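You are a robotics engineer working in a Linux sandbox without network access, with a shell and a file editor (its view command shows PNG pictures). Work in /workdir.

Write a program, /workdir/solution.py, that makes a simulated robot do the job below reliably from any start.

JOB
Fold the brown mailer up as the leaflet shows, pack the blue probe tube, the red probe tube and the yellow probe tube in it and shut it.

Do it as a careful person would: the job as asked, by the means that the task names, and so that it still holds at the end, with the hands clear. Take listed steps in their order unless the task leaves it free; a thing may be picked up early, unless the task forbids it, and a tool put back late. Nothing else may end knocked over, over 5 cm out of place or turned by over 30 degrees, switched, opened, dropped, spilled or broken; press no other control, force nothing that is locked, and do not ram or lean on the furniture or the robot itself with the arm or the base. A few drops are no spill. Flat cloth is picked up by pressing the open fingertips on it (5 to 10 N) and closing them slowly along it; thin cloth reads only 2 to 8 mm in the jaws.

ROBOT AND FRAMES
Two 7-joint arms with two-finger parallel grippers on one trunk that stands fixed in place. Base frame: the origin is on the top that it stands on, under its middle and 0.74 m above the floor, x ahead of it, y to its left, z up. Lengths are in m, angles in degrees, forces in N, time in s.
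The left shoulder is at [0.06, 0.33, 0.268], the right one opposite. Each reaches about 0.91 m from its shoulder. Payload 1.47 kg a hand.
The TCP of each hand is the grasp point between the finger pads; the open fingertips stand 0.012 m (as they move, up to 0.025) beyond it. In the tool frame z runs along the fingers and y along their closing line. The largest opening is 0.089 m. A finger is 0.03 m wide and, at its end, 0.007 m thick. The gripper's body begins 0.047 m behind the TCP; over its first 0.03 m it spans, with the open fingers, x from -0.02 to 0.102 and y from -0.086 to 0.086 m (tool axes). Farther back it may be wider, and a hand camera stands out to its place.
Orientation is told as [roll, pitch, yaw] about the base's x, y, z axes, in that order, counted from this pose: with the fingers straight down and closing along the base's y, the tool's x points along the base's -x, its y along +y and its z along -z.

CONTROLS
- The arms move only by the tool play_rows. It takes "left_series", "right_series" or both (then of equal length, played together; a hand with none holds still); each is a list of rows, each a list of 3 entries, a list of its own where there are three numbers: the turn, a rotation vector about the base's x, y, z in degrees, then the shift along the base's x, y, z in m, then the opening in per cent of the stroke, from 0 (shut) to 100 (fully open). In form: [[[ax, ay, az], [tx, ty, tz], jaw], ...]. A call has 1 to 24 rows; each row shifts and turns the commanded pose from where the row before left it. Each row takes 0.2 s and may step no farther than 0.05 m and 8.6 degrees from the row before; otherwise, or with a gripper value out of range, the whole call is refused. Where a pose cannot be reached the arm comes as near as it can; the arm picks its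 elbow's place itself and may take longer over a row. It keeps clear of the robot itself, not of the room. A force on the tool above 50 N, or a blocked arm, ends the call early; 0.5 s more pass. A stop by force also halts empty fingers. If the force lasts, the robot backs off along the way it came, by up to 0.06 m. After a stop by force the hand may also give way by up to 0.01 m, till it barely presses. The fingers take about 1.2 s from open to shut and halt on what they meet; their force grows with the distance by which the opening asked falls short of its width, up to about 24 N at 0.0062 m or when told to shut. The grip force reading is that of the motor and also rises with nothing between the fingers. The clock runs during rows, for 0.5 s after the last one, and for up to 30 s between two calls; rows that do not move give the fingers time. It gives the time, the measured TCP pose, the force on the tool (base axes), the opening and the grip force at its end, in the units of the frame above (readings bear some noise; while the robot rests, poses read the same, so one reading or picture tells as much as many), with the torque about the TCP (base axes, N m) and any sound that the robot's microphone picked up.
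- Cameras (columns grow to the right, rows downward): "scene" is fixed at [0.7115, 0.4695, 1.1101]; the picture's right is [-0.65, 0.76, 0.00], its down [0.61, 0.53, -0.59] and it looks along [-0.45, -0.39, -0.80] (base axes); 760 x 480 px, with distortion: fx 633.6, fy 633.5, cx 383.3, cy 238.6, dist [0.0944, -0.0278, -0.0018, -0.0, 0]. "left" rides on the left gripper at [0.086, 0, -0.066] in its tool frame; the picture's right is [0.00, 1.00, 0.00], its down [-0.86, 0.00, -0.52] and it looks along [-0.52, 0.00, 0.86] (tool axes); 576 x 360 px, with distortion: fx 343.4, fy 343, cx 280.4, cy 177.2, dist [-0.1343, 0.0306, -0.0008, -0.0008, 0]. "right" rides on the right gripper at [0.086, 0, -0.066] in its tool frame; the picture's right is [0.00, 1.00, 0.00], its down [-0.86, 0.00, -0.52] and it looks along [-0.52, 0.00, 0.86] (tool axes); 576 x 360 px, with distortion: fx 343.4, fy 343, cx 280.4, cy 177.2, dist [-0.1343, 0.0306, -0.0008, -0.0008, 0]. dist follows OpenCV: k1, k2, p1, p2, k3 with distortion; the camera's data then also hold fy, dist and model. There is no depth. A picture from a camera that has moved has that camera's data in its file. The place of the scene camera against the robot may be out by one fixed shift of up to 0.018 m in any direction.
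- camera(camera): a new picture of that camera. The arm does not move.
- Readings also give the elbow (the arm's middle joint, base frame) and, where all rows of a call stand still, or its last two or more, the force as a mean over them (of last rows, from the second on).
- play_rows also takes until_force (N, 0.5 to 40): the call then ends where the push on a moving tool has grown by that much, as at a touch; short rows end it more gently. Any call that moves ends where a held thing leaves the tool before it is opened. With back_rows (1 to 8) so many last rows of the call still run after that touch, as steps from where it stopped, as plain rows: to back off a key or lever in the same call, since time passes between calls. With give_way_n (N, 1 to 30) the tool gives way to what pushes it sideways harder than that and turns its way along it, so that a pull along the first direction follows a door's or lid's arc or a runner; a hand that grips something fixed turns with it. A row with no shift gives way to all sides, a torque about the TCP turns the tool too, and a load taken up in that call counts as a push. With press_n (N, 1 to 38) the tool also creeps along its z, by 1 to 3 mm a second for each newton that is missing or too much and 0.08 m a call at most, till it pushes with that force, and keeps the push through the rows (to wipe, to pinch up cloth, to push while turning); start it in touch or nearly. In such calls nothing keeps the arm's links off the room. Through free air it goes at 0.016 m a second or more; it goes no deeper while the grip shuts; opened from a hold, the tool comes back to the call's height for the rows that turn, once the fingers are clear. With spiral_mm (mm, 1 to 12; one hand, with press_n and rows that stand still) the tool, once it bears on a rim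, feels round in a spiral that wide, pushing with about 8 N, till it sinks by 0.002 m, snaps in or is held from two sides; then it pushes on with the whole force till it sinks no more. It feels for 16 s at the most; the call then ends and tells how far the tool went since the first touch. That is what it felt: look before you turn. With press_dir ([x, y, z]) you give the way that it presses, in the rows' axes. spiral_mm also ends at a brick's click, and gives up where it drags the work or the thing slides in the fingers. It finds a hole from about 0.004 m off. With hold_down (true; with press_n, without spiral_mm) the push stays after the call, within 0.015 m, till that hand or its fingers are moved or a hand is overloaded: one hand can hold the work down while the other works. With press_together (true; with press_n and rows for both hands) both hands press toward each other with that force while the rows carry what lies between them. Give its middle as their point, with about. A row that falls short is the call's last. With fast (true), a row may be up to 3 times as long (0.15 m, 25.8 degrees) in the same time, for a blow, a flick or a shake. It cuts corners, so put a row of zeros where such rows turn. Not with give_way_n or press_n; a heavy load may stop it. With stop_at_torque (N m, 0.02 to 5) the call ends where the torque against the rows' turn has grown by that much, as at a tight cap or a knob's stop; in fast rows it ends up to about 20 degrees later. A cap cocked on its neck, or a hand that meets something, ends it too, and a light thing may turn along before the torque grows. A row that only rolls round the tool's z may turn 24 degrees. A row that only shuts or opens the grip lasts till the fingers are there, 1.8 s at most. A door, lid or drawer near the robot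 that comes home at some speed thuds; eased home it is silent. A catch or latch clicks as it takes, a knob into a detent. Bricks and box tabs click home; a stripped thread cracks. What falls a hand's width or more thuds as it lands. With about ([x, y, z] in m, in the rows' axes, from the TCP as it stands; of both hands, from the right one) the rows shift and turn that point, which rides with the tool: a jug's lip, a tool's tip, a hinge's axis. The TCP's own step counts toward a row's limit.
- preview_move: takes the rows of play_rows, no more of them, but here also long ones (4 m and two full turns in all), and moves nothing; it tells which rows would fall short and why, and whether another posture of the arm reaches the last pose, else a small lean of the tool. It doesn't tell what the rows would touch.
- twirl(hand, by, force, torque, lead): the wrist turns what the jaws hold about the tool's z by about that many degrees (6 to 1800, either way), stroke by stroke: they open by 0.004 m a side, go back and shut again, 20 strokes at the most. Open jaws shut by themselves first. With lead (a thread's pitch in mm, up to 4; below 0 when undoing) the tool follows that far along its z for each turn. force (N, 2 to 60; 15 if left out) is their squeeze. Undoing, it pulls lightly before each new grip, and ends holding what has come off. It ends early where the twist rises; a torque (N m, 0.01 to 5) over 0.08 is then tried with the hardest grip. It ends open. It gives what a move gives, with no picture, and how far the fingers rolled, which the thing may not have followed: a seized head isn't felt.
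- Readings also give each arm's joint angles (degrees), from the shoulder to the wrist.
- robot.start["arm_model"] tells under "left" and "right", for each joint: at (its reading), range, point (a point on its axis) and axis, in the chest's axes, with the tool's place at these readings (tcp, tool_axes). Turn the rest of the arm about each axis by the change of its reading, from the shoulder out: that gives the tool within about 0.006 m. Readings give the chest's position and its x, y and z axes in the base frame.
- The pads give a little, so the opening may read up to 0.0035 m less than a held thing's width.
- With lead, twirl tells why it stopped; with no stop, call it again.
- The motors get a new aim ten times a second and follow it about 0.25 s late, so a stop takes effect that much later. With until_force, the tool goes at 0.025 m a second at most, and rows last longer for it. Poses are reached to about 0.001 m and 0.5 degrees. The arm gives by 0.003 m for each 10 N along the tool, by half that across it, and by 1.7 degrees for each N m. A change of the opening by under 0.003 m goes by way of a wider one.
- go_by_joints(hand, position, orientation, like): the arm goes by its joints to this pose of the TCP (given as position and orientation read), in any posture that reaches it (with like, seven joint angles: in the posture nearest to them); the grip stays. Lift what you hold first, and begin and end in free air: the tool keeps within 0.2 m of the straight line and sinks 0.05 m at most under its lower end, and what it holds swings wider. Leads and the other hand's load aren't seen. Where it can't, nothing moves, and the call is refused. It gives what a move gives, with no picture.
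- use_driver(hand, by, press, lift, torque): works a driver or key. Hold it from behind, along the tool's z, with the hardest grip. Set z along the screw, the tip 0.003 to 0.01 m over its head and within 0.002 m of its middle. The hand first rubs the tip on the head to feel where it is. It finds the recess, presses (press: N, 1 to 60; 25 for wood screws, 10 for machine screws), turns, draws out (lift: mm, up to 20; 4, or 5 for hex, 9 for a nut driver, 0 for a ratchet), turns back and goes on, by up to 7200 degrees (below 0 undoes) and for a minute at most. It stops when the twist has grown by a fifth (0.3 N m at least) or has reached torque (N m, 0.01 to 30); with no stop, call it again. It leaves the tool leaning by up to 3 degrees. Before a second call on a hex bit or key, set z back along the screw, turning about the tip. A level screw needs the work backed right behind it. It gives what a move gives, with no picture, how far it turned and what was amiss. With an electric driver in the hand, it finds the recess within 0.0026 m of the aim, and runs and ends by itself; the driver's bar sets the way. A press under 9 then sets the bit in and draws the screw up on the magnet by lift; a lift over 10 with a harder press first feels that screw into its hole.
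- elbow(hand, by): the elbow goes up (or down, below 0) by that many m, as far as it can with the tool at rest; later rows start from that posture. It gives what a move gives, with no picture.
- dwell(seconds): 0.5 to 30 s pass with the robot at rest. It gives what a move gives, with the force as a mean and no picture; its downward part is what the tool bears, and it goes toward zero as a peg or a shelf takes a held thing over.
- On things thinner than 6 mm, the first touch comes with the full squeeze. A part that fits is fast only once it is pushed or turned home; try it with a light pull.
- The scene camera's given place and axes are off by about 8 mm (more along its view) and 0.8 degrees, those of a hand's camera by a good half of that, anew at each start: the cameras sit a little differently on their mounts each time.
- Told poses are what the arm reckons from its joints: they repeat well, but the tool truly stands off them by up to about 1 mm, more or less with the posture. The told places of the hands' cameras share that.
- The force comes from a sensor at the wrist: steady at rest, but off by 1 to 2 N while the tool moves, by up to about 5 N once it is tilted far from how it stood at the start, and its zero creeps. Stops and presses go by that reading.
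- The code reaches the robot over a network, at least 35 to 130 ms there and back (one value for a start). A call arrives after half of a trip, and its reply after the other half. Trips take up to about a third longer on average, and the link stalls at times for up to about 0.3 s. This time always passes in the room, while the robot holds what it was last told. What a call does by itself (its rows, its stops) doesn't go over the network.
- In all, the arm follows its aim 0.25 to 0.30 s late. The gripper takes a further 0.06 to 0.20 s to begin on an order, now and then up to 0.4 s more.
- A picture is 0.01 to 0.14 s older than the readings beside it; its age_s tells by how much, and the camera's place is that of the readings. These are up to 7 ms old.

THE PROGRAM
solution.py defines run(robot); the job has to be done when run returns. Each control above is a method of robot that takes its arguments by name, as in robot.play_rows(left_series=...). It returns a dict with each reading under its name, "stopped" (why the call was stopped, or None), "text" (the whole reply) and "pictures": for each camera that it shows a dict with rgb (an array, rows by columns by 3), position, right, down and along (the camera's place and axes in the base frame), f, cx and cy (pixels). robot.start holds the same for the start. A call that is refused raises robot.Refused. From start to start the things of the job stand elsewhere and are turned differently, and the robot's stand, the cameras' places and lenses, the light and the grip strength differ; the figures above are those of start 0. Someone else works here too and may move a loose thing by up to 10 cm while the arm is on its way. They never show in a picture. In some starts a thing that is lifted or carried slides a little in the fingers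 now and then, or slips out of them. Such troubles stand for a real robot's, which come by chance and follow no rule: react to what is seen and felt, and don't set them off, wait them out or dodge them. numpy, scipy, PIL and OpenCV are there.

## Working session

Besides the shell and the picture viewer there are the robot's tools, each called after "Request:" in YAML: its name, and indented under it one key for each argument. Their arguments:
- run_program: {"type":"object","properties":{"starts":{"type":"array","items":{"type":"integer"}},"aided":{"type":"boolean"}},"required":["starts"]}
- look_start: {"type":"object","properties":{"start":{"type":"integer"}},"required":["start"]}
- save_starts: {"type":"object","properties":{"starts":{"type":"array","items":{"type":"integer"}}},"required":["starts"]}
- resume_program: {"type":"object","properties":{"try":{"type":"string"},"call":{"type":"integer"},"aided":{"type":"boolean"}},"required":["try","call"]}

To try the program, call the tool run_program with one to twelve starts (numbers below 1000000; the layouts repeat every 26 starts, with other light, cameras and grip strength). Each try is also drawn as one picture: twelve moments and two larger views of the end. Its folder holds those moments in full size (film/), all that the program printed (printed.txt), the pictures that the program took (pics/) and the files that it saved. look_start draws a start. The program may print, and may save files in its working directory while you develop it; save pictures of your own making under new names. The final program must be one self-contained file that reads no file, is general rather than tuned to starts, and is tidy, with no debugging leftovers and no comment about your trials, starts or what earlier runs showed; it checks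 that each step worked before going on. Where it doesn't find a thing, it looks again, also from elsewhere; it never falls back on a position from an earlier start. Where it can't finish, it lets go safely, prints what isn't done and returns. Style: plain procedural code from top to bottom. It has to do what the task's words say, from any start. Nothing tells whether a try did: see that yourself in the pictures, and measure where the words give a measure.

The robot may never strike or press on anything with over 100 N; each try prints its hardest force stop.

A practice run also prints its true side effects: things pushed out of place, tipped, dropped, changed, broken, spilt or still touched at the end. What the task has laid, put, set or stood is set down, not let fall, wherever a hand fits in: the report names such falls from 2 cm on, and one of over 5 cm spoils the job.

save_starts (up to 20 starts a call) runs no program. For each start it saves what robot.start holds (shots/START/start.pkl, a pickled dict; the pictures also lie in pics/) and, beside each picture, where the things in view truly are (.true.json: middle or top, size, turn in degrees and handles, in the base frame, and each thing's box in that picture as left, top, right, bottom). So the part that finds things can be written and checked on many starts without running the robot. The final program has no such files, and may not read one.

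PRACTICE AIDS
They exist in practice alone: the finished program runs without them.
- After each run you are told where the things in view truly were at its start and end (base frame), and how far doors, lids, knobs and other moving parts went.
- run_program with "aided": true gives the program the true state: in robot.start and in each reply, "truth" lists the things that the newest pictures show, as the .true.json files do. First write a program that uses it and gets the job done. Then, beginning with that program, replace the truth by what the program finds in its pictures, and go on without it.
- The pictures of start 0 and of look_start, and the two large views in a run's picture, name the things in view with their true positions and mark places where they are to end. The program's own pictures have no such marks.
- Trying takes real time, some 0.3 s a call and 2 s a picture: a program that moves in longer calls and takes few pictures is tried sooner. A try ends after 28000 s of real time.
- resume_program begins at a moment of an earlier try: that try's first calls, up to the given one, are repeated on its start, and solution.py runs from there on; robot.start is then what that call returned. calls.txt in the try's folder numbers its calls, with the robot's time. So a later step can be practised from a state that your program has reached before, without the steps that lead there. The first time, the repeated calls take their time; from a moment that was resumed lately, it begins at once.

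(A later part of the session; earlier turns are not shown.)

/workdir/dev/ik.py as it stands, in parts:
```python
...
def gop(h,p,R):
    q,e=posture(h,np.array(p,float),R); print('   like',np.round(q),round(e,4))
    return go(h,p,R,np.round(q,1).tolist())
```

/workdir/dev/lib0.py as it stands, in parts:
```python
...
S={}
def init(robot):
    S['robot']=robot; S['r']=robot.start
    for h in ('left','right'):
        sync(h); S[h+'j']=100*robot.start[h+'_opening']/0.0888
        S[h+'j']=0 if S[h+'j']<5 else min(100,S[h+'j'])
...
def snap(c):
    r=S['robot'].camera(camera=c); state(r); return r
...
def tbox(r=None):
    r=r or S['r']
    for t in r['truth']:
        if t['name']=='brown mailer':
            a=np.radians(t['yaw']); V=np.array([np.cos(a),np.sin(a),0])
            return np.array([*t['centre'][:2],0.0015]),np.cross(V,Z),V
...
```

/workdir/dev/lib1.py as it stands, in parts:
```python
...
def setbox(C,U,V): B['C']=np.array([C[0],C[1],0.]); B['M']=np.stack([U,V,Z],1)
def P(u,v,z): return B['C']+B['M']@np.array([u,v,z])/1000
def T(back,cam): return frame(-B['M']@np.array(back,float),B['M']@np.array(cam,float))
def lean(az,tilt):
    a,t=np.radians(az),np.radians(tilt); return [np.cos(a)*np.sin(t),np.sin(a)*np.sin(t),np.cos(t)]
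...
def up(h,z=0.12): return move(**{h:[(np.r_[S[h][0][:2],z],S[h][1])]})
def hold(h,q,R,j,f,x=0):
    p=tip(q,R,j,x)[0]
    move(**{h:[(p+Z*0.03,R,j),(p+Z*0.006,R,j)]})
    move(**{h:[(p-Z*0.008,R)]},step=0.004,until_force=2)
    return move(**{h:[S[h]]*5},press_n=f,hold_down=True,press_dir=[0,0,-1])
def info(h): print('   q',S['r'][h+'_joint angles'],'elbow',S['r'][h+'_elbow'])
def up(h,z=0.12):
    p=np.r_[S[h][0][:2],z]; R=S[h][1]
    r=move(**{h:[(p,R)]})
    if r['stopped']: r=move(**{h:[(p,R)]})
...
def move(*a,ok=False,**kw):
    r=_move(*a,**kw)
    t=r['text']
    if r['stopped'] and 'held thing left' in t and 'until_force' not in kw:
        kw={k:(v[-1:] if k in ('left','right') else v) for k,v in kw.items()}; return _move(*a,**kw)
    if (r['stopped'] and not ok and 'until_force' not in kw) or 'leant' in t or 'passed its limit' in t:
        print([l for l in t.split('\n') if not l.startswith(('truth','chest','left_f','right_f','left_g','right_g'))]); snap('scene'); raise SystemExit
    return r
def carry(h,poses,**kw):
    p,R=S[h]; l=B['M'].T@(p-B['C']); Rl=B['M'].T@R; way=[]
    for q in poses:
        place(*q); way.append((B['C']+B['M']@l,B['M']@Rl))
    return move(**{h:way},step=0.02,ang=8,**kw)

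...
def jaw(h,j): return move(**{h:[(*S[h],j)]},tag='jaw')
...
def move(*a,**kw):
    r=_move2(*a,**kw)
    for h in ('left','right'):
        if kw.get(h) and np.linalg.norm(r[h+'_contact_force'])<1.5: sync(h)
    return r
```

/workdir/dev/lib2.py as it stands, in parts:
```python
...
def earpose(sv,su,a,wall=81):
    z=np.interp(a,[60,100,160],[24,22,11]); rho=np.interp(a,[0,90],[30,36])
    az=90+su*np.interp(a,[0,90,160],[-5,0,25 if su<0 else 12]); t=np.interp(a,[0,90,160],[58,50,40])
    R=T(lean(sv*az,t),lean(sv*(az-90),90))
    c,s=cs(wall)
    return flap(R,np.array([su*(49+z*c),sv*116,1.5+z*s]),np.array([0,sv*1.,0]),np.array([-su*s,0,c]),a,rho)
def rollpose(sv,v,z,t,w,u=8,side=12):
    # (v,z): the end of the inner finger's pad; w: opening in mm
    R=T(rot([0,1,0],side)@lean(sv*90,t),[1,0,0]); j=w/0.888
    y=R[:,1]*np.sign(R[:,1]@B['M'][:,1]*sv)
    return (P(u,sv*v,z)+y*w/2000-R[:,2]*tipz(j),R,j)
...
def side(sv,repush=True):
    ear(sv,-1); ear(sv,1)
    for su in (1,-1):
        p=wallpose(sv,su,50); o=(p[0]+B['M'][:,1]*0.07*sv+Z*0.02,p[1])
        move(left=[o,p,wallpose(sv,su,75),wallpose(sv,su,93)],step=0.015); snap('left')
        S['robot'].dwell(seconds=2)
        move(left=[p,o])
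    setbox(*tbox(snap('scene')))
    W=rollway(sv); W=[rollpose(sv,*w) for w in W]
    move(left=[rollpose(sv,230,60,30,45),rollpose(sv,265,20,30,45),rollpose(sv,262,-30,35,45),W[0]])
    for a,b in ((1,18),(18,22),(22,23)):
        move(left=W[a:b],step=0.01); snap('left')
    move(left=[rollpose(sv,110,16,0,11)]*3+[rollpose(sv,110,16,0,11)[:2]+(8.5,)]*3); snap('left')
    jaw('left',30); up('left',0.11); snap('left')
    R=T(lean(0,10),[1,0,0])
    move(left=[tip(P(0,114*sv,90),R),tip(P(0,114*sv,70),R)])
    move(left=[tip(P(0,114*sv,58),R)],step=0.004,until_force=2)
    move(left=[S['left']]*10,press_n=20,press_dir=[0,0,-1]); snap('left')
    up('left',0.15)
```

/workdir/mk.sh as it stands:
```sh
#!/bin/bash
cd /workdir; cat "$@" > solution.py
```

```bash
cd /workdir; sed -i 's/def rollpose(sv,v,z,t,w,u=8,side=12):/def rollpose(sv,v,z,t,w,u=12,side=2):/' dev/lib2.py; sed -i 's/R=T(lean(0,10),\[1,0,0\])$/R=T(lean(90*sv,8),[1,0,0])/; s/P(0,114\*sv/P(10,114*sv/g' dev/lib2.py; cat > dev/e18.py <<'E'
def run(robot):
    init(robot); S['q']=2; S['rightj']=0
    setbox(*tbox(snap('scene')))
    carry('right',[(0.235,0.125,b) for b in (190,205)])
    jaw('right',40); up('right',0.10); setbox(*tbox(snap('scene')))
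    Rh=T(lean(90,8),[1,0,0])
    move(right=[(P(25,40,110),Rh,0),(P(14,65,70),Rh,0)]); info('right')
    p=earpose(-1,-1,-15)
    gop('left',np.array([0.52,0.25,0.25]),T([0,0,1],[1,0,0]))
    hold('right',P(14,65,3),Rh,0,20); setbox(*tbox(snap('scene')))
    move(left=[(p[0]-p[1][:,2]*0.06+Z*0.1,p[1])]); info('left')
    side(-1); snap('scene')
E
./mk.sh dev/lib0.py dev/ik.py dev/lib1.py dev/lib2.py dev/e18.py
```

```text
(no output)
```

Request:
resume_program:
  try: "runs/027_start5"
  call: 152
  aided: true

```text
start 5: the program ran to its end; ended at 298 s after 50 calls; force stops 0; side effects: mailer right roll is still touched; picture: runs/029_start5/film.png
truly, at the start (base frame, m): brown mailer middle [0.27, 0.134, 0.002], turned 90.0 degrees; blue probe tube middle [0.093, -0.12, 0.009], turned -179.0 degrees; red probe tube middle [0.178, -0.173, 0.009], turned 173.0 degrees; yellow probe tube middle [0.231, -0.255, 0.009], turned 178.0 degrees; brown mailer front wall middle [0.348, 0.133, 0.002], turned to -0.0 degrees (shut 90.0, open 0.0); brown mailer left front ear middle [0.347, -0.004, 0.002], turned to -0.0 degrees (shut 90.0, open 0.0); brown mailer right front ear middle [0.347, 0.271, 0.002], turned to -0.0 degrees (shut 90.0, open 0.0); brown mailer left outer wall middle [0.27, -0.015, 0.002], turned to -0.0 degrees (shut 90.0, open 0.0); brown mailer left wall top middle [0.27, -0.048, 0.002], turned to 0.0 degrees (shut 90.0, open 0.0); brown mailer left inner wall middle [0.27, -0.08, 0.002], turned to 0.0 degrees (shut 90.0, open 0.0); brown mailer right outer wall middle [0.27, 0.283, 0.002], turned to -0.0 degrees (shut 90.0, open 0.0); brown mailer back wall middle [0.191, 0.134, 0.002], turned to -0.0 degrees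 (shut 90.0, open 0.0); brown mailer left back ear middle [0.193, -0.004, 0.002], turned to 0.0 degrees (shut 90.0, open 0.0); brown mailer right wall top middle [0.27, 0.315, 0.002], turned to 0.0 degrees (shut 90.0, open 0.0); brown mailer right inner wall middle [0.27, 0.347, 0.002], turned to 0.0 degrees (shut 90.0, open 0.0); brown mailer lid middle [0.115, 0.134, 0.002], turned to -0.0 degrees (shut 90.0, open 0.0)
truly, at the end (base frame, m): brown mailer middle [0.236, 0.13, 0.002], turned -155.0 degrees; blue probe tube middle [0.093, -0.12, 0.009], turned -179.0 degrees; brown mailer inside top [0.238, 0.126, 0.003], turned -155.0 degrees; red probe tube middle [0.178, -0.173, 0.009], turned 173.0 degrees; yellow probe tube middle [0.231, -0.255, 0.009], turned 178.0 degrees; brown mailer right inner wall middle [0.134, 0.082, 0.031], turned to 84.5 degrees (shut 90.0, open 0.0); brown mailer right front ear middle [0.119, 0.106, 0.03], turned to 89.8 degrees (shut 90.0, open 0.0); brown mailer right outer wall middle [0.128, 0.08, 0.031], turned to 89.6 degrees (shut 90.0, open 0.0); brown mailer right wall top middle [0.131, 0.081, 0.06], turned to 94.9 degrees (shut 90.0, open 0.0); brown mailer front wall middle [0.215, 0.175, 0.031], turned to 89.5 degrees (shut 90.0, open 0.0); brown mailer left lid wing middle [0.378, 0.133, 0.108], turned to 0.1 degrees (shut 90.0, open 0.0); brown mailer left wall top middle [0.341, 0.179, 0.062], turned to 70.0 degrees (shut 90.0, open 0.0); brown mailer back wall middle [0.258, 0.083, 0.031], turned to 84.9 degrees (shut 90.0, open 0.0); brown mailer left inner wall middle [0.337, 0.177, 0.034], turned to 106.8 degrees (shut 90.0, open 0.0); brown mailer left outer wall middle [0.344, 0.181, 0.031], turned to 89.7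 degrees (shut 90.0, open 0.0); brown mailer left front ear middle [0.329, 0.205, 0.03], turned to 89.4 degrees (shut 90.0, open 0.0)
truly, parts that move: brown mailer front wall turns from 90 (shut) to 0 (open) degrees: -0 at the start, -0 to 90 on the way, 89.5 at the end; brown mailer left front ear turns from 90 (shut) to 0 (open) degrees: -0 at the start, -0.6 to 171.5 on the way, 89.4 at the end; brown mailer right front ear turns from 90 (shut) to 0 (open) degrees: -0 at the start, -0 to 90.1 on the way, 89.8 at the end; brown mailer left outer wall turns from 90 (shut) to 0 (open) degrees: -0 at the start, -0 to 90.7 on the way, 89.7 at the end; brown mailer left wall top turns from 90 (shut) to 0 (open) degrees: 0 at the start, 0 to 94.9 on the way, 70 at the end; brown mailer left inner wall turns from 90 (shut) to 0 (open) degrees: 0 at the start, 0 to 107.5 on the way, 106.8 at the end; brown mailer right outer wall turns from 90 (shut) to 0 (open) degrees: -0 at the start, -0 to 90.4 on the way, 89.6 at the end; brown mailer back wall turns from 90 (shut) to 0 (open) degrees: -0 at the start, -0 to 84.9 on the way, 84.9 at the end
0.5, -0.3, -0.4]
   q [59.1, 10.3, 18.4, 135.5, -19.0, 31.0, -22.1] elbow [0.098, -0.2349, 0.5471]
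   like [ 10.  -1.   0. 115.   0.  67. 125.] 0.0
   q [12.7, -1.3, -2.7, 114.8, -0.2, 66.5, 125.1] elbow [0.105, 0.3218, 0.5617]
     M [0.235, 0.127, 0.002] yaw -155.0 tilt 0, bw=83, fw=90, rfe=90, riw=90, row=90, rwt=89 F [-0.5, -0.3, 0.2] [-0.8, -5.1, 18.3]
   q [8.8, 39.9, 2.6, 80.3, 26.2, 110.8, 119.0] elbow [0.2851, 0.2931, 0.4589]
     M [0.234, 0.132, 0.002] yaw -153.0 tilt 0, bw=84, fw=90, lbe=172, rbe=91, riw=88, row=90 F [-0.4, 1.0, 0.9] [0.5, -4.5, 20.8]
     M [0.234, 0.132, 0.002] yaw -153.0 tilt 0, bw=84, fw=90, lbe=101, rbe=90, rfe=90, riw=87, row=90, rwt=92 F [-0.3, -0.4, -0.4] [0.7, -3.0, 19.6]
     M [0.237, 0.124, 0.002] yaw -157.0 tilt 0, bw=84, fw=90, lbe=101, lfe=172, rbe=90, riw=86, row=90, rwt=94 F [0.6, -0.8, -0.3] [0.1, -3.0, 20.1]
     M [0.237, 0.125, 0.002] yaw -157.0 tilt 0, bw=85, fw=90, lfe=99, rbe=90, riw=85, row=90, rwt=94 F [-0.5, -0.4, -0.4] [-0.1, -2.0, 19.3]
     M [0.237, 0.125, 0.002] yaw -157.0 tilt 0, bw=85, fw=90, lbe=100, lfe=99, riw=85, row=90, rwt=94 F [-0.5, -0.3, 0.1] [-0.2, -2.0, 18.9]
     M [0.235, 0.13, 0.002] yaw -155.0 tilt 0, bw=85, fw=90, lbe=100, lfe=99, rbe=90, rfe=90, riw=85, row=90, rwt=94 F [1.5, -1.6, -0.5] [-0.4, -0.4, 18.6]
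     M [0.235, 0.13, 0.002] yaw -155.0 tilt 0, bw=85, fw=90, lbe=100, rbe=90, rfe=90, riw=85, row=90, rwt=94 F [-0.4, -0.1, -0.2] [-0.1, -0.3, 20.4]
     M [0.235, 0.13, 0.002] yaw -155.0 tilt 0, bw=85, fw=90, lbe=100, lfe=99, liw=11, low=91, lwt=78, rbe=90, riw=85, row=90 F [0.4, 0.1, 1.9] [-0.4, 0.2, 19.1]
     M [0.235, 0.13, 0.002] yaw -155.0 tilt 0, bw=85, fw=90, lbe=90, lfe=89, liw=67, low=89, lwt=95, row=90 F [-2.6, -1.5, 4.4] [-0.4, 0.2, 19.1]
     M [0.235, 0.13, 0.002] yaw -155.0 tilt 0, bw=85, fw=90, lbe=90, lfe=89, liw=68, low=89, lwt=94, row=90 F [-10.3, -2.4, 16.4] [-0.4, 0.1, 19.0]
     M [0.236, 0.131, 0.002] yaw -155.0 tilt 0, bw=85, fw=90, lbe=89, lfe=89, liw=77, low=89, lwt=88, row=90 F [-11.8, -4.4, 17.9] [1.9, -0.5, 20.5]
     M [0.236, 0.13, 0.002] yaw -155.0 tilt 0, bw=85, fw=90, lbe=90, lfe=89, liw=107, low=90, lwt=70, row=90 F [-0.3, -0.3, 0.0] [1.2, -1.0, 20.9]
     M [0.236, 0.13, 0.002] yaw -155.0 tilt 0, bw=85, fw=90, lbe=89, lfe=89, liw=106, low=90, lwt=71, row=90 F [-2.2, 2.7, 19.6] [0.4, 0.3, 20.8]
     M [0.236, 0.13, 0.002] yaw -155.0 tilt 0, bw=85, fw=90, lbe=90, lfe=89, liw=107, low=90, lwt=70, row=90 F [-0.6, -0.3, -0.2] [0.7, -0.6, 21.8]
```

```bash
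cd /workdir; d=$(ls -d runs/* | sort -V | tail -1); cat $d/printed.txt | cut -c1-170; tail -3 $d/calls.txt
```

```text
     M [0.221, 0.158, 0.002] yaw 180.0 tilt 0, bw=82, fw=90, rfe=89, riw=93, rwt=86 F [-0.1, -0.4, 0.0] [-0.6, -0.2, -0.2]
     M [0.235, 0.126, 0.002] yaw -155.0 tilt 0, bw=82, fw=90, rfe=89, rwt=86 F [-0.2, -0.4, 0.0] [-0.5, -0.3, -0.4]
   q [59.1, 10.3, 18.4, 135.5, -19.0, 31.0, -22.1] elbow [0.098, -0.2349, 0.5471]
   like [ 10.  -1.   0. 115.   0.  67. 125.] 0.0
   q [12.7, -1.3, -2.7, 114.8, -0.2, 66.5, 125.1] elbow [0.105, 0.3218, 0.5617]
     M [0.235, 0.127, 0.002] yaw -155.0 tilt 0, bw=83, fw=90, rfe=90, riw=90, row=90, rwt=89 F [-0.5, -0.3, 0.2] [-0.8, -5.1, 18.3]
   q [8.8, 39.9, 2.6, 80.3, 26.2, 110.8, 119.0] elbow [0.2851, 0.2931, 0.4589]
     M [0.234, 0.132, 0.002] yaw -153.0 tilt 0, bw=84, fw=90, lbe=172, rbe=91, riw=88, row=90 F [-0.4, 1.0, 0.9] [0.5, -4.5, 20.8]
     M [0.234, 0.132, 0.002] yaw -153.0 tilt 0, bw=84, fw=90, lbe=101, rbe=90, rfe=90, riw=87, row=90, rwt=92 F [-0.3, -0.4, -0.4] [0.7, -3.0, 19.6]
     M [0.237, 0.124, 0.002] yaw -157.0 tilt 0, bw=84, fw=90, lbe=101, lfe=172, rbe=90, riw=86, row=90, rwt=94 F [0.6, -0.8, -0.3] [0.1, -3.0, 20.1]
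     M [0.237, 0.125, 0.002] yaw -157.0 tilt 0, bw=85, fw=90, lfe=99, rbe=90, riw=85, row=90, rwt=94 F [-0.5, -0.4, -0.4] [-0.1, -2.0, 19.3]
     M [0.237, 0.125, 0.002] yaw -157.0 tilt 0, bw=85, fw=90, lbe=100, lfe=99, riw=85, row=90, rwt=94 F [-0.5, -0.3, 0.1] [-0.2, -2.0, 18.9]
     M [0.235, 0.13, 0.002] yaw -155.0 tilt 0, bw=85, fw=90, lbe=100, lfe=99, rbe=90, rfe=90, riw=85, row=90, rwt=94 F [1.5, -1.6, -0.5] [-0.4, -0.4, 18.6]
     M [0.235, 0.13, 0.002] yaw -155.0 tilt 0, bw=85, fw=90, lbe=100, rbe=90, rfe=90, riw=85, row=90, rwt=94 F [-0.4, -0.1, -0.2] [-0.1, -0.3, 20.4]
     M [0.235, 0.13, 0.002] yaw -155.0 tilt 0, bw=85, fw=90, lbe=100, lfe=99, liw=11, low=91, lwt=78, rbe=90, riw=85, row=90 F [0.4, 0.1, 1.9] [-0.4, 0.2, 19.1]
     M [0.235, 0.13, 0.002] yaw -155.0 tilt 0, bw=85, fw=90, lbe=90, lfe=89, liw=67, low=89, lwt=95, row=90 F [-2.6, -1.5, 4.4] [-0.4, 0.2, 19.1]
     M [0.235, 0.13, 0.002] yaw -155.0 tilt 0, bw=85, fw=90, lbe=90, lfe=89, liw=68, low=89, lwt=94, row=90 F [-10.3, -2.4, 16.4] [-0.4, 0.1, 19.0]
     M [0.236, 0.131, 0.002] yaw -155.0 tilt 0, bw=85, fw=90, lbe=89, lfe=89, liw=77, low=89, lwt=88, row=90 F [-11.8, -4.4, 17.9] [1.9, -0.5, 20.5]
     M [0.236, 0.13, 0.002] yaw -155.0 tilt 0, bw=85, fw=90, lbe=90, lfe=89, liw=107, low=90, lwt=70, row=90 F [-0.3, -0.3, 0.0] [1.2, -1.0, 20.9]
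     M [0.236, 0.13, 0.002] yaw -155.0 tilt 0, bw=85, fw=90, lbe=89, lfe=89, liw=106, low=90, lwt=71, row=90 F [-2.2, 2.7, 19.6] [0.4, 0.3, 20.8]
     M [0.236, 0.13, 0.002] yaw -155.0 tilt 0, bw=85, fw=90, lbe=90, lfe=89, liw=107, low=90, lwt=70, row=90 F [-0.6, -0.3, -0.2] [0.7, -0.6, 21.8]
200 297.2 s camera
201 298.4 s play_rows
202 298.4 s camera
```

```bash
cd /workdir; ls; ls dev runs | head -100; cat mk.sh last.sh; cat dev/lib0.py
```

```text
dev
last.sh
mk.sh
pics
runs
shots
solution.py
start0
v
dev:
e1.py
e10.py
e11.py
e12.py
e13.py
e14.py
e15.py
e16.py
e17.py
e18.py
e2.py
e3.py
e4.py
e5.py
e6.py
e7.py
e8.py
e9.py
g1.py
ik.py
kin.py
lib0.py
lib1.py
lib2.py
m1.py
m2.py
model.py
o1.py
o2.py
t1.py
util.py
wing.py

runs:
003_start5
004_start5
005_start5
006_start5
007_start5
008_start5
009_start5
010_start5
011_start5
012_start5
013_start3
014_start5
015_start5
016_start5
017_start5
018_start5
019_start5
020_start5
021_start5
022_start5
023_start5
024_start5
025_start5
026_start5
027_start5
028_start5
029_start5
#!/bin/bash
cd /workdir; cat "$@" > solution.py
#!/bin/bash
# last.sh [n pics] [cols] [w]
cd /workdir; d=$(ls -d runs/* | sort -V | tail -1); echo $d; cut -c1-250 $d/printed.txt | tail -${4:-80}; cd dev; python3 -c "
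from util import *
f=sorted([x for x in glob.glob('../$d/pics/*.png') if not os.path.basename(x).startswith('000')])
if f: sheet(f[-${1:-9}:],cols=${2:-3},w=${3:-576})"
import numpy as np, cv2
from scipy.spatial.transform import Rotation as Rot, Slerp
R0=np.array([[-1.,0,0],[0,1,0],[0,0,-1]])
def ori(r,p,y): return Rot.from_euler('xyz',[r,p,y],degrees=True).as_matrix()@R0
def eul(R): return Rot.from_matrix(R@R0.T).as_euler('xyz',degrees=True)
def rot(ax,deg): 
    ax=np.array(ax,float); return Rot.from_rotvec(ax/np.linalg.norm(ax)*np.radians(deg)).as_matrix()
def frame(z,x):
    z=np.array(z,float); z/=np.linalg.norm(z); x=np.array(x,float); x-=z*(x@z); x/=np.linalg.norm(x)
    return np.stack([x,np.cross(z,x),z],1)
S={}
def init(robot):
    S['robot']=robot; S['r']=robot.start
    for h in ('left','right'):
        sync(h); S[h+'j']=100*robot.start[h+'_opening']/0.0888
        S[h+'j']=0 if S[h+'j']<5 else min(100,S[h+'j'])
def sync(h):
    S[h]=(np.array(S['r'][h+'_position']),ori(*S['r'][h+'_orientation']))
def note(r,tag=''):
    S['r']=r
    ex=[l for l in r['text'].split('\n') if not l.startswith(('left_','right_','chest','time_s','truth'))]
    if ex or not S.get('q'): print(f"[{r['time_s']}] {tag}",*[f"{h[0]}:{r[h+'_position']} {r[h+'_orientation']} F{r[h+'_contact_force']} o{r[h+'_opening']}" for h in S.get('hs',('left','right'))],ex if ex else '')
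def rows_of(h,way,step,ang):
    p,R=S[h]; j=S[h+'j']; out=[]
    for w in way:
        p2,R2=np.array(w[0],float),w[1]; j2=w[2] if len(w)>2 else j
        rv=Rot.from_matrix(R2@R.T).as_rotvec(degrees=True)
        out.append((p2-p,rv,j2,max(1,int(np.ceil(max(np.linalg.norm(p2-p)/step,np.linalg.norm(rv)/ang))))))
        p,R,j=p2,R2,j2
    return out,(p,R),j
def move(left=None,right=None,step=0.03,ang=8,tag='',**kw):
    ways={h:w for h,w in (('left',left),('right',right)) if w}
    S['hs']=tuple(ways)
    seg={h:rows_of(h,w,step,ang) for h,w in ways.items()}
    n=max(len(w) for w in ways.values()); rows={h:[] for h in ways}
    for i in range(n):
        k=max(seg[h][0][i][3] for h in ways if i<len(seg[h][0]))
        for h in ways:
            dp,rv,j,_=seg[h][0][i] if i<len(seg[h][0]) else (np.zeros(3),np.zeros(3),seg[h][2],1)
            rows[h]+=[[(rv/k).tolist(),(dp/k).tolist(),float(j)]]*k
    N=len(next(iter(rows.values())))
    for a in range(0,N,24):
        r=S['robot'].play_rows(**{h+'_series':rows[h][a:a+24] for h in ways},**kw)
        note(r,tag)
        if 'short' in r['text'] or 'out of reach' in r['text']: r['stopped']='short'
        if r['stopped']: break
    for h in ways:
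        S[h]=seg[h][1]; S[h+'j']=seg[h][2]
        if r['stopped'] or 'press_n' in kw: sync(h)
    return r
def jaw(h,j):
    S['q']=1; r=move(**{h:[(*S[h],j)]},tag='jaw'); S['q']=0; return r
def go(h,p,R,like=None):
    kw={'like':list(like)} if like is not None else {}
    S['hs']=(h,)
    r=S['robot'].go_by_joints(hand=h,position=list(map(float,p)),orientation=eul(R).tolist(),**kw)
    note(r,'go'); print('   q',r[h+'_joint angles'],'elbow',r[h+'_elbow'])
    S[h]=(np.array(p,float),R)
    if r['stopped']: sync(h)
    return r
def state(r=None):
    r=r or S['r']; out=[]
    for t in r.get('truth',[]):
        n=t['name'].replace('brown mailer','').strip()
        if 'now' in t: out.append(f"{n}={t['now']:.0f}")
        elif n=='': out.append(f"M {t['centre']} yaw {t['yaw']} tilt {t.get('tilt')}")
    print('    ',', '.join(sorted(out)))
def snap(c):
    r=S['robot'].camera(camera=c); state(r); return r
def tipz(j):
    # how far the finger ends stand beyond the TCP
    y=0.0888*j/200+0.026-0.035
    return np.sqrt(0.055**2-y*y)-0.042+0.012
def note(r,tag=''):
    S['r']=r
    ex=[l[:110] for l in r['text'].split('\n') if not l.startswith(('left_','right_','chest','time_s','truth','left joints al','right joints al'))]
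    if ex or not S.get('q'): print(f"[{r['time_s']}] {tag}",*[f"{h[0]}:{r[h+'_position']} {r[h+'_orientation']} F{r[h+'_contact_force']} o{r[h+'_opening']}" for h in S.get('hs',('left','right'))],ex if ex else '')
def state(r=None):
    r=r or S['r']; out=[]
    for t in r.get('truth',[]):
        n=t['name'].replace('brown mailer','').strip()
        if 'now' in t:
            if abs(t['now'])>=0.5: out.append(f"{n}={t['now']:.0f}")
        elif n=='': out.append(f"M {t['centre']} yaw {t['yaw']} tilt {t.get('tilt')}")
    print('    ',', '.join(sorted(out)))
Z=np.array([0,0,1.])
def tbox(r=None):
    r=r or S['r']
    for t in r['truth']:
        if t['name']=='brown mailer':
            a=np.radians(t['yaw']); V=np.array([np.cos(a),np.sin(a),0])
            return np.array([*t['centre'][:2],0.0015]),np.cross(V,Z),V
def note(r,tag=''):
    S['r']=r
    ex=[l[:100] for l in r['text'].split('\n') if not l.startswith(('left_','right_','chest','time_s','truth','left joints al','right joints al','stops so far','hardest press'))]
    ex=[l for l in ex if 'as much as was asked' not in l and 'changed by as much' not in l]
    if ex or not S.get('q'): print(f"[{r['time_s']}] {tag}",*[f"{h[0]}:{r[h+'_position']} F{r[h+'_contact_force']} o{r[h+'_opening']}" for h in S.get('hs',('left','right'))],ex if ex else '')
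def state(r=None):
    r=r or S['r']; out=[]
    for t in r.get('truth',[]):
        n=t['name'].replace('brown mailer','').strip()
        if 'now' in t:
            if abs(t['now'])>=1.5: out.append(''.join(w[0] for w in n.split())+f"={t['now']:.0f}")
        elif n=='': out.append(f"M {t['centre']} yaw {t['yaw']} tilt {t.get('tilt')}")
    print('    ',', '.join(sorted(out)),'F',S['r']['left_contact_force'],S['r']['right_contact_force'])
def press(h,q,R,j,f):
    tz=tipz(j); p=q-R[:,2]*tz
    move(**{h:[(p+Z*0.015,R,j)]})
    move(**{h:[(p-Z*0.008,R)]},step=0.004,until_force=3)
    print('touch',S['r'][h+'_position'],S['r'][h+'_contact_force'],p)
    move(**{h:[(S[h][0]-Z*0.0003*(f-3),R)]},step=0.004)
```

```bash
cd /workdir; cat dev/ik.py dev/lib1.py dev/lib2.py
```

```text
LO=np.array([-175,-116,-175,-3,-175,-95,-175.]); HI=np.array([175,118,175,181,175,178,175.])
PT=np.array([[0.06,0,0.268],[0.06,0,0.268],[0.06,0,0.5611],[0.1125,0,0.5611],[0.0351,0,0.9035],[0.0351,0,0.9035],[-0.041,0,1.0005]])
def fk(h,q):
    s=1 if h=='left' else -1
    R=np.eye(3); t=np.zeros(3); P=[];A=[]
    for i in range(7):
        p=PT[i]+[0,0.33*s,0]; c,n=np.cos(np.radians(q[i])),np.sin(np.radians(q[i]))
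        if i%2: a=np.array([0,1.,0]); M=np.array([[c,0,n],[0,1,0],[-n,0,c]])
        else: a=np.array([0,0,-s*1.]); n*=-s; M=np.array([[c,-n,0],[n,c,0],[0,0,1]])
        P.append(R@p+t);A.append(R@a)
        t=t+R@(p-M@p); R=R@M
    return R@np.array([-0.041,0.33*s,1.1503])+t,R@np.diag([-1.,-1,1]),np.array(P),np.array(A)
def ik(h,p,R,q0,pref=None,it=60):
    q=np.array(q0,float)
    for k in range(it):
        t,T,P,A=fk(h,q)
        e=np.r_[p-t,0.2*Rot.from_matrix(R@T.T).as_rotvec()]
        J=np.r_[np.cross(A,t-P).T,0.2*A.T]
        Ji=J.T@np.linalg.inv(J@J.T+1e-5*np.eye(6))
        dq=np.degrees(Ji@e)
        if pref is not None and k<it-8:
            dq+=(np.eye(7)-Ji@J)@(0.3*np.array([1,1,1,0,1,0,0])*(pref-q))
        dq*=min(1,15/max(1e-9,np.abs(dq).max()))
        q=np.clip(q+dq,LO+2,HI-2)
        if np.abs(dq).max()<0.02: break
    return q,np.linalg.norm(e)
def posture(h,p,R):
    s=1 if h=='left' else -1
    w=p-R[:,2]*0.25
    az=-s*np.degrees(np.arctan2(w[1]-0.33*s,w[0]-0.06))
    best=None
    for q7 in (-120,0,120):
        pref=np.array([az,0,0,110,0,70,q7])
        q,e=ik(h,p,R,pref,pref)
        c=e*1e4+abs(q[2])+abs(q[4])+abs(q[0]-az)
        if best is None or c<best[0]: best=(c,q,e)
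    return best[1],best[2]
def gop(h,p,R):
    q,e=posture(h,np.array(p,float),R); print('   like',np.round(q),round(e,4))
    return go(h,p,R,np.round(q,1).tolist())
B={}
def setbox(C,U,V): B['C']=np.array([C[0],C[1],0.]); B['M']=np.stack([U,V,Z],1)
def P(u,v,z): return B['C']+B['M']@np.array([u,v,z])/1000
def T(back,cam): return frame(-B['M']@np.array(back,float),B['M']@np.array(cam,float))
def lean(az,tilt):
    a,t=np.radians(az),np.radians(tilt); return [np.cos(a)*np.sin(t),np.sin(a)*np.sin(t),np.cos(t)]
def tip(p,R,j=0,x=0,y=0): return (p-R@[x/1000,y/1000,tipz(j)],R,j)
def cs(a): return np.cos(np.radians(a)),np.sin(np.radians(a))
def up(h,z=0.12): return move(**{h:[(np.r_[S[h][0][:2],z],S[h][1])]})
def hold(h,q,R,j,f,x=0):
    p=tip(q,R,j,x)[0]
    move(**{h:[(p+Z*0.03,R,j),(p+Z*0.006,R,j)]})
    move(**{h:[(p-Z*0.008,R)]},step=0.004,until_force=2)
    return move(**{h:[S[h]]*5},press_n=f,hold_down=True,press_dir=[0,0,-1])
def info(h): print('   q',S['r'][h+'_joint angles'],'elbow',S['r'][h+'_elbow'])
def up(h,z=0.12):
    p=np.r_[S[h][0][:2],z]; R=S[h][1]
    r=move(**{h:[(p,R)]})
    if r['stopped']: r=move(**{h:[(p,R)]})
def place(x,y,yaw):
    c,s=cs(yaw); setbox([x,y],np.array([s,-c,0]),np.array([c,s,0]))
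def drag(h,poses,f=12):
    p,R=S[h]; l=B['M'].T@(p-B['C']); Rl=B['M'].T@R; way=[]
    for q in poses:
        place(*q); way.append((B['C']+B['M']@l,B['M']@Rl))
    return move(**{h:way},step=0.015,ang=6,press_n=f,press_dir=[0,0,-1])
def wall_push(H,sg,L,v,R,a,el):
    c,s=cs(a); ce,se=cs(max(a,el))
    return tip(P(sg*(H+L*c+1.5*s-11*ce),v,1.5+L*s-1.5*c-11*se),R,0,-16)
_move=move
def move(*a,ok=False,**kw):
    r=_move(*a,**kw)
    t=r['text']
    if r['stopped'] and 'held thing left' in t and 'until_force' not in kw:
        kw={k:(v[-1:] if k in ('left','right') else v) for k,v in kw.items()}; return _move(*a,**kw)
    if (r['stopped'] and not ok and 'until_force' not in kw) or 'leant' in t or 'passed its limit' in t:
        print([l for l in t.split('\n') if not l.startswith(('truth','chest','left_f','right_f','left_g','right_g'))]); snap('scene'); raise SystemExit
    return r
def carry(h,poses,**kw):
    p,R=S[h]; l=B['M'].T@(p-B['C']); Rl=B['M'].T@R; way=[]
    for q in poses:
        place(*q); way.append((B['C']+B['M']@l,B['M']@Rl))
    return move(**{h:way},step=0.02,ang=8,**kw)

_note=note
def note(r,tag=''):
    if S.get('q')==2 and not r['stopped'] and not any(k in r['text'] for k in('click','thud','crack','sound')): S['r']=r
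    else: _note(r,tag)
def jaw(h,j): return move(**{h:[(*S[h],j)]},tag='jaw')
_move2=move
def move(*a,**kw):
    r=_move2(*a,**kw)
    for h in ('left','right'):
        if kw.get(h) and np.linalg.norm(r[h+'_contact_force'])<1.5: sync(h)
    return r
def flap(R,H,e0,n0,a,rho):
    Rl=B['M'].T@R
    pts=np.array([[x,y,0] for x in(-16,16) for y in(-7,7)]+[[x,y,-d] for x in(-16,16) for y in(-13,13) for d in (10,24)])@Rl.T
    c,s=cs(a); e=e0*c+n0*s; n=e0*s-n0*c
    k=pts[np.argmin(pts@n)]
    return tip(P(*(H+e*rho+n*(1.5-k@n))),R,0)
def earpose(sv,su,a,wall=81):
    z=np.interp(a,[60,100,160],[24,22,11]); rho=np.interp(a,[0,90],[30,36])
    az=90+su*np.interp(a,[0,90,160],[-5,0,25 if su<0 else 12]); t=np.interp(a,[0,90,160],[58,50,40])
    R=T(lean(sv*az,t),lean(sv*(az-90),90))
    c,s=cs(wall)
    return flap(R,np.array([su*(49+z*c),sv*116,1.5+z*s]),np.array([0,sv*1.,0]),np.array([-su*s,0,c]),a,rho)
def rollpose(sv,v,z,t,w,u=12,side=2):
    # (v,z): the end of the inner finger's pad; w: opening in mm
    R=T(rot([0,1,0],side)@lean(sv*90,t),[1,0,0]); j=w/0.888
    y=R[:,1]*np.sign(R[:,1]@B['M'][:,1]*sv)
    return (P(u,sv*v,z)+y*w/2000-R[:,2]*tipz(j),R,j)
def rollway(sv):
    W=[]
    for b in np.linspace(-16,80,11):
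        c,s=cs(b); r=np.interp(b,[-16,20,80],[120,114,98]); W.append((119+r*c,1.5+r*s,np.interp(b,[30,80],[47,32]),45))
    for d in np.linspace(90,180,7):
        c,s=cs(d); W.append((119+36*c+7*s,62+36*s,np.interp(d,[90,150,180],[30,12,8]),45))
    W+=[(86,48,4,40),(90,36,2,33),(95,26,0,26),(100,20,0,21),(104,16,0,16)]
    return W
def wallpose(sv,su,a,v=100,z=38):
    R=T(lean(sv*(90-su*32),55),lean(sv*(-su*32),90)); c,s=cs(a)
    Rl=B['M'].T@R; n=np.array([su*s,0,-c])
    pts=np.array([[x,y,0] for x in(-16,16) for y in(-7,7)])@Rl.T; k=pts[np.argmin(pts@n)]
    return tip(P(*(np.array([su*(49+z*c),sv*v,1.5+z*s])+1.5*n-k)),R,0)
def ear(sv,su,top=158):
    p=earpose(sv,su,-15)
    move(left=[(p[0]-p[1][:,2]*0.05+Z*0.05,p[1],0),(p[0]-p[1][:,2]*0.05,p[1],0),p]+[earpose(sv,su,a) for a in np.linspace(-10,top,16)]); snap('left')
    S['robot'].dwell(seconds=4)
    p=earpose(sv,su,90)
    move(left=[earpose(sv,su,a) for a in np.linspace(top,90,6)]+[(p[0]-p[1][:,2]*0.05+Z*0.03,p[1])]); snap('left')
def side(sv,repush=True):
    ear(sv,-1); ear(sv,1)
    for su in (1,-1):
        p=wallpose(sv,su,50); o=(p[0]+B['M'][:,1]*0.07*sv+Z*0.02,p[1])
        move(left=[o,p,wallpose(sv,su,75),wallpose(sv,su,93)],step=0.015); snap('left')
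        S['robot'].dwell(seconds=2)
        move(left=[p,o])
    setbox(*tbox(snap('scene')))
    W=rollway(sv); W=[rollpose(sv,*w) for w in W]
    move(left=[rollpose(sv,230,60,30,45),rollpose(sv,265,20,30,45),rollpose(sv,262,-30,35,45),W[0]])
    for a,b in ((1,18),(18,22),(22,23)):
        move(left=W[a:b],step=0.01); snap('left')
    move(left=[rollpose(sv,110,16,0,11)]*3+[rollpose(sv,110,16,0,11)[:2]+(8.5,)]*3); snap('left')
    jaw('left',30); up('left',0.11); snap('left')
    R=T(lean(90*sv,8),[1,0,0])
    move(left=[tip(P(10,114*sv,90),R),tip(P(10,114*sv,70),R)])
    move(left=[tip(P(10,114*sv,58),R)],step=0.004,until_force=2)
    move(left=[S['left']]*10,press_n=20,press_dir=[0,0,-1]); snap('left')
    up('left',0.15)
```

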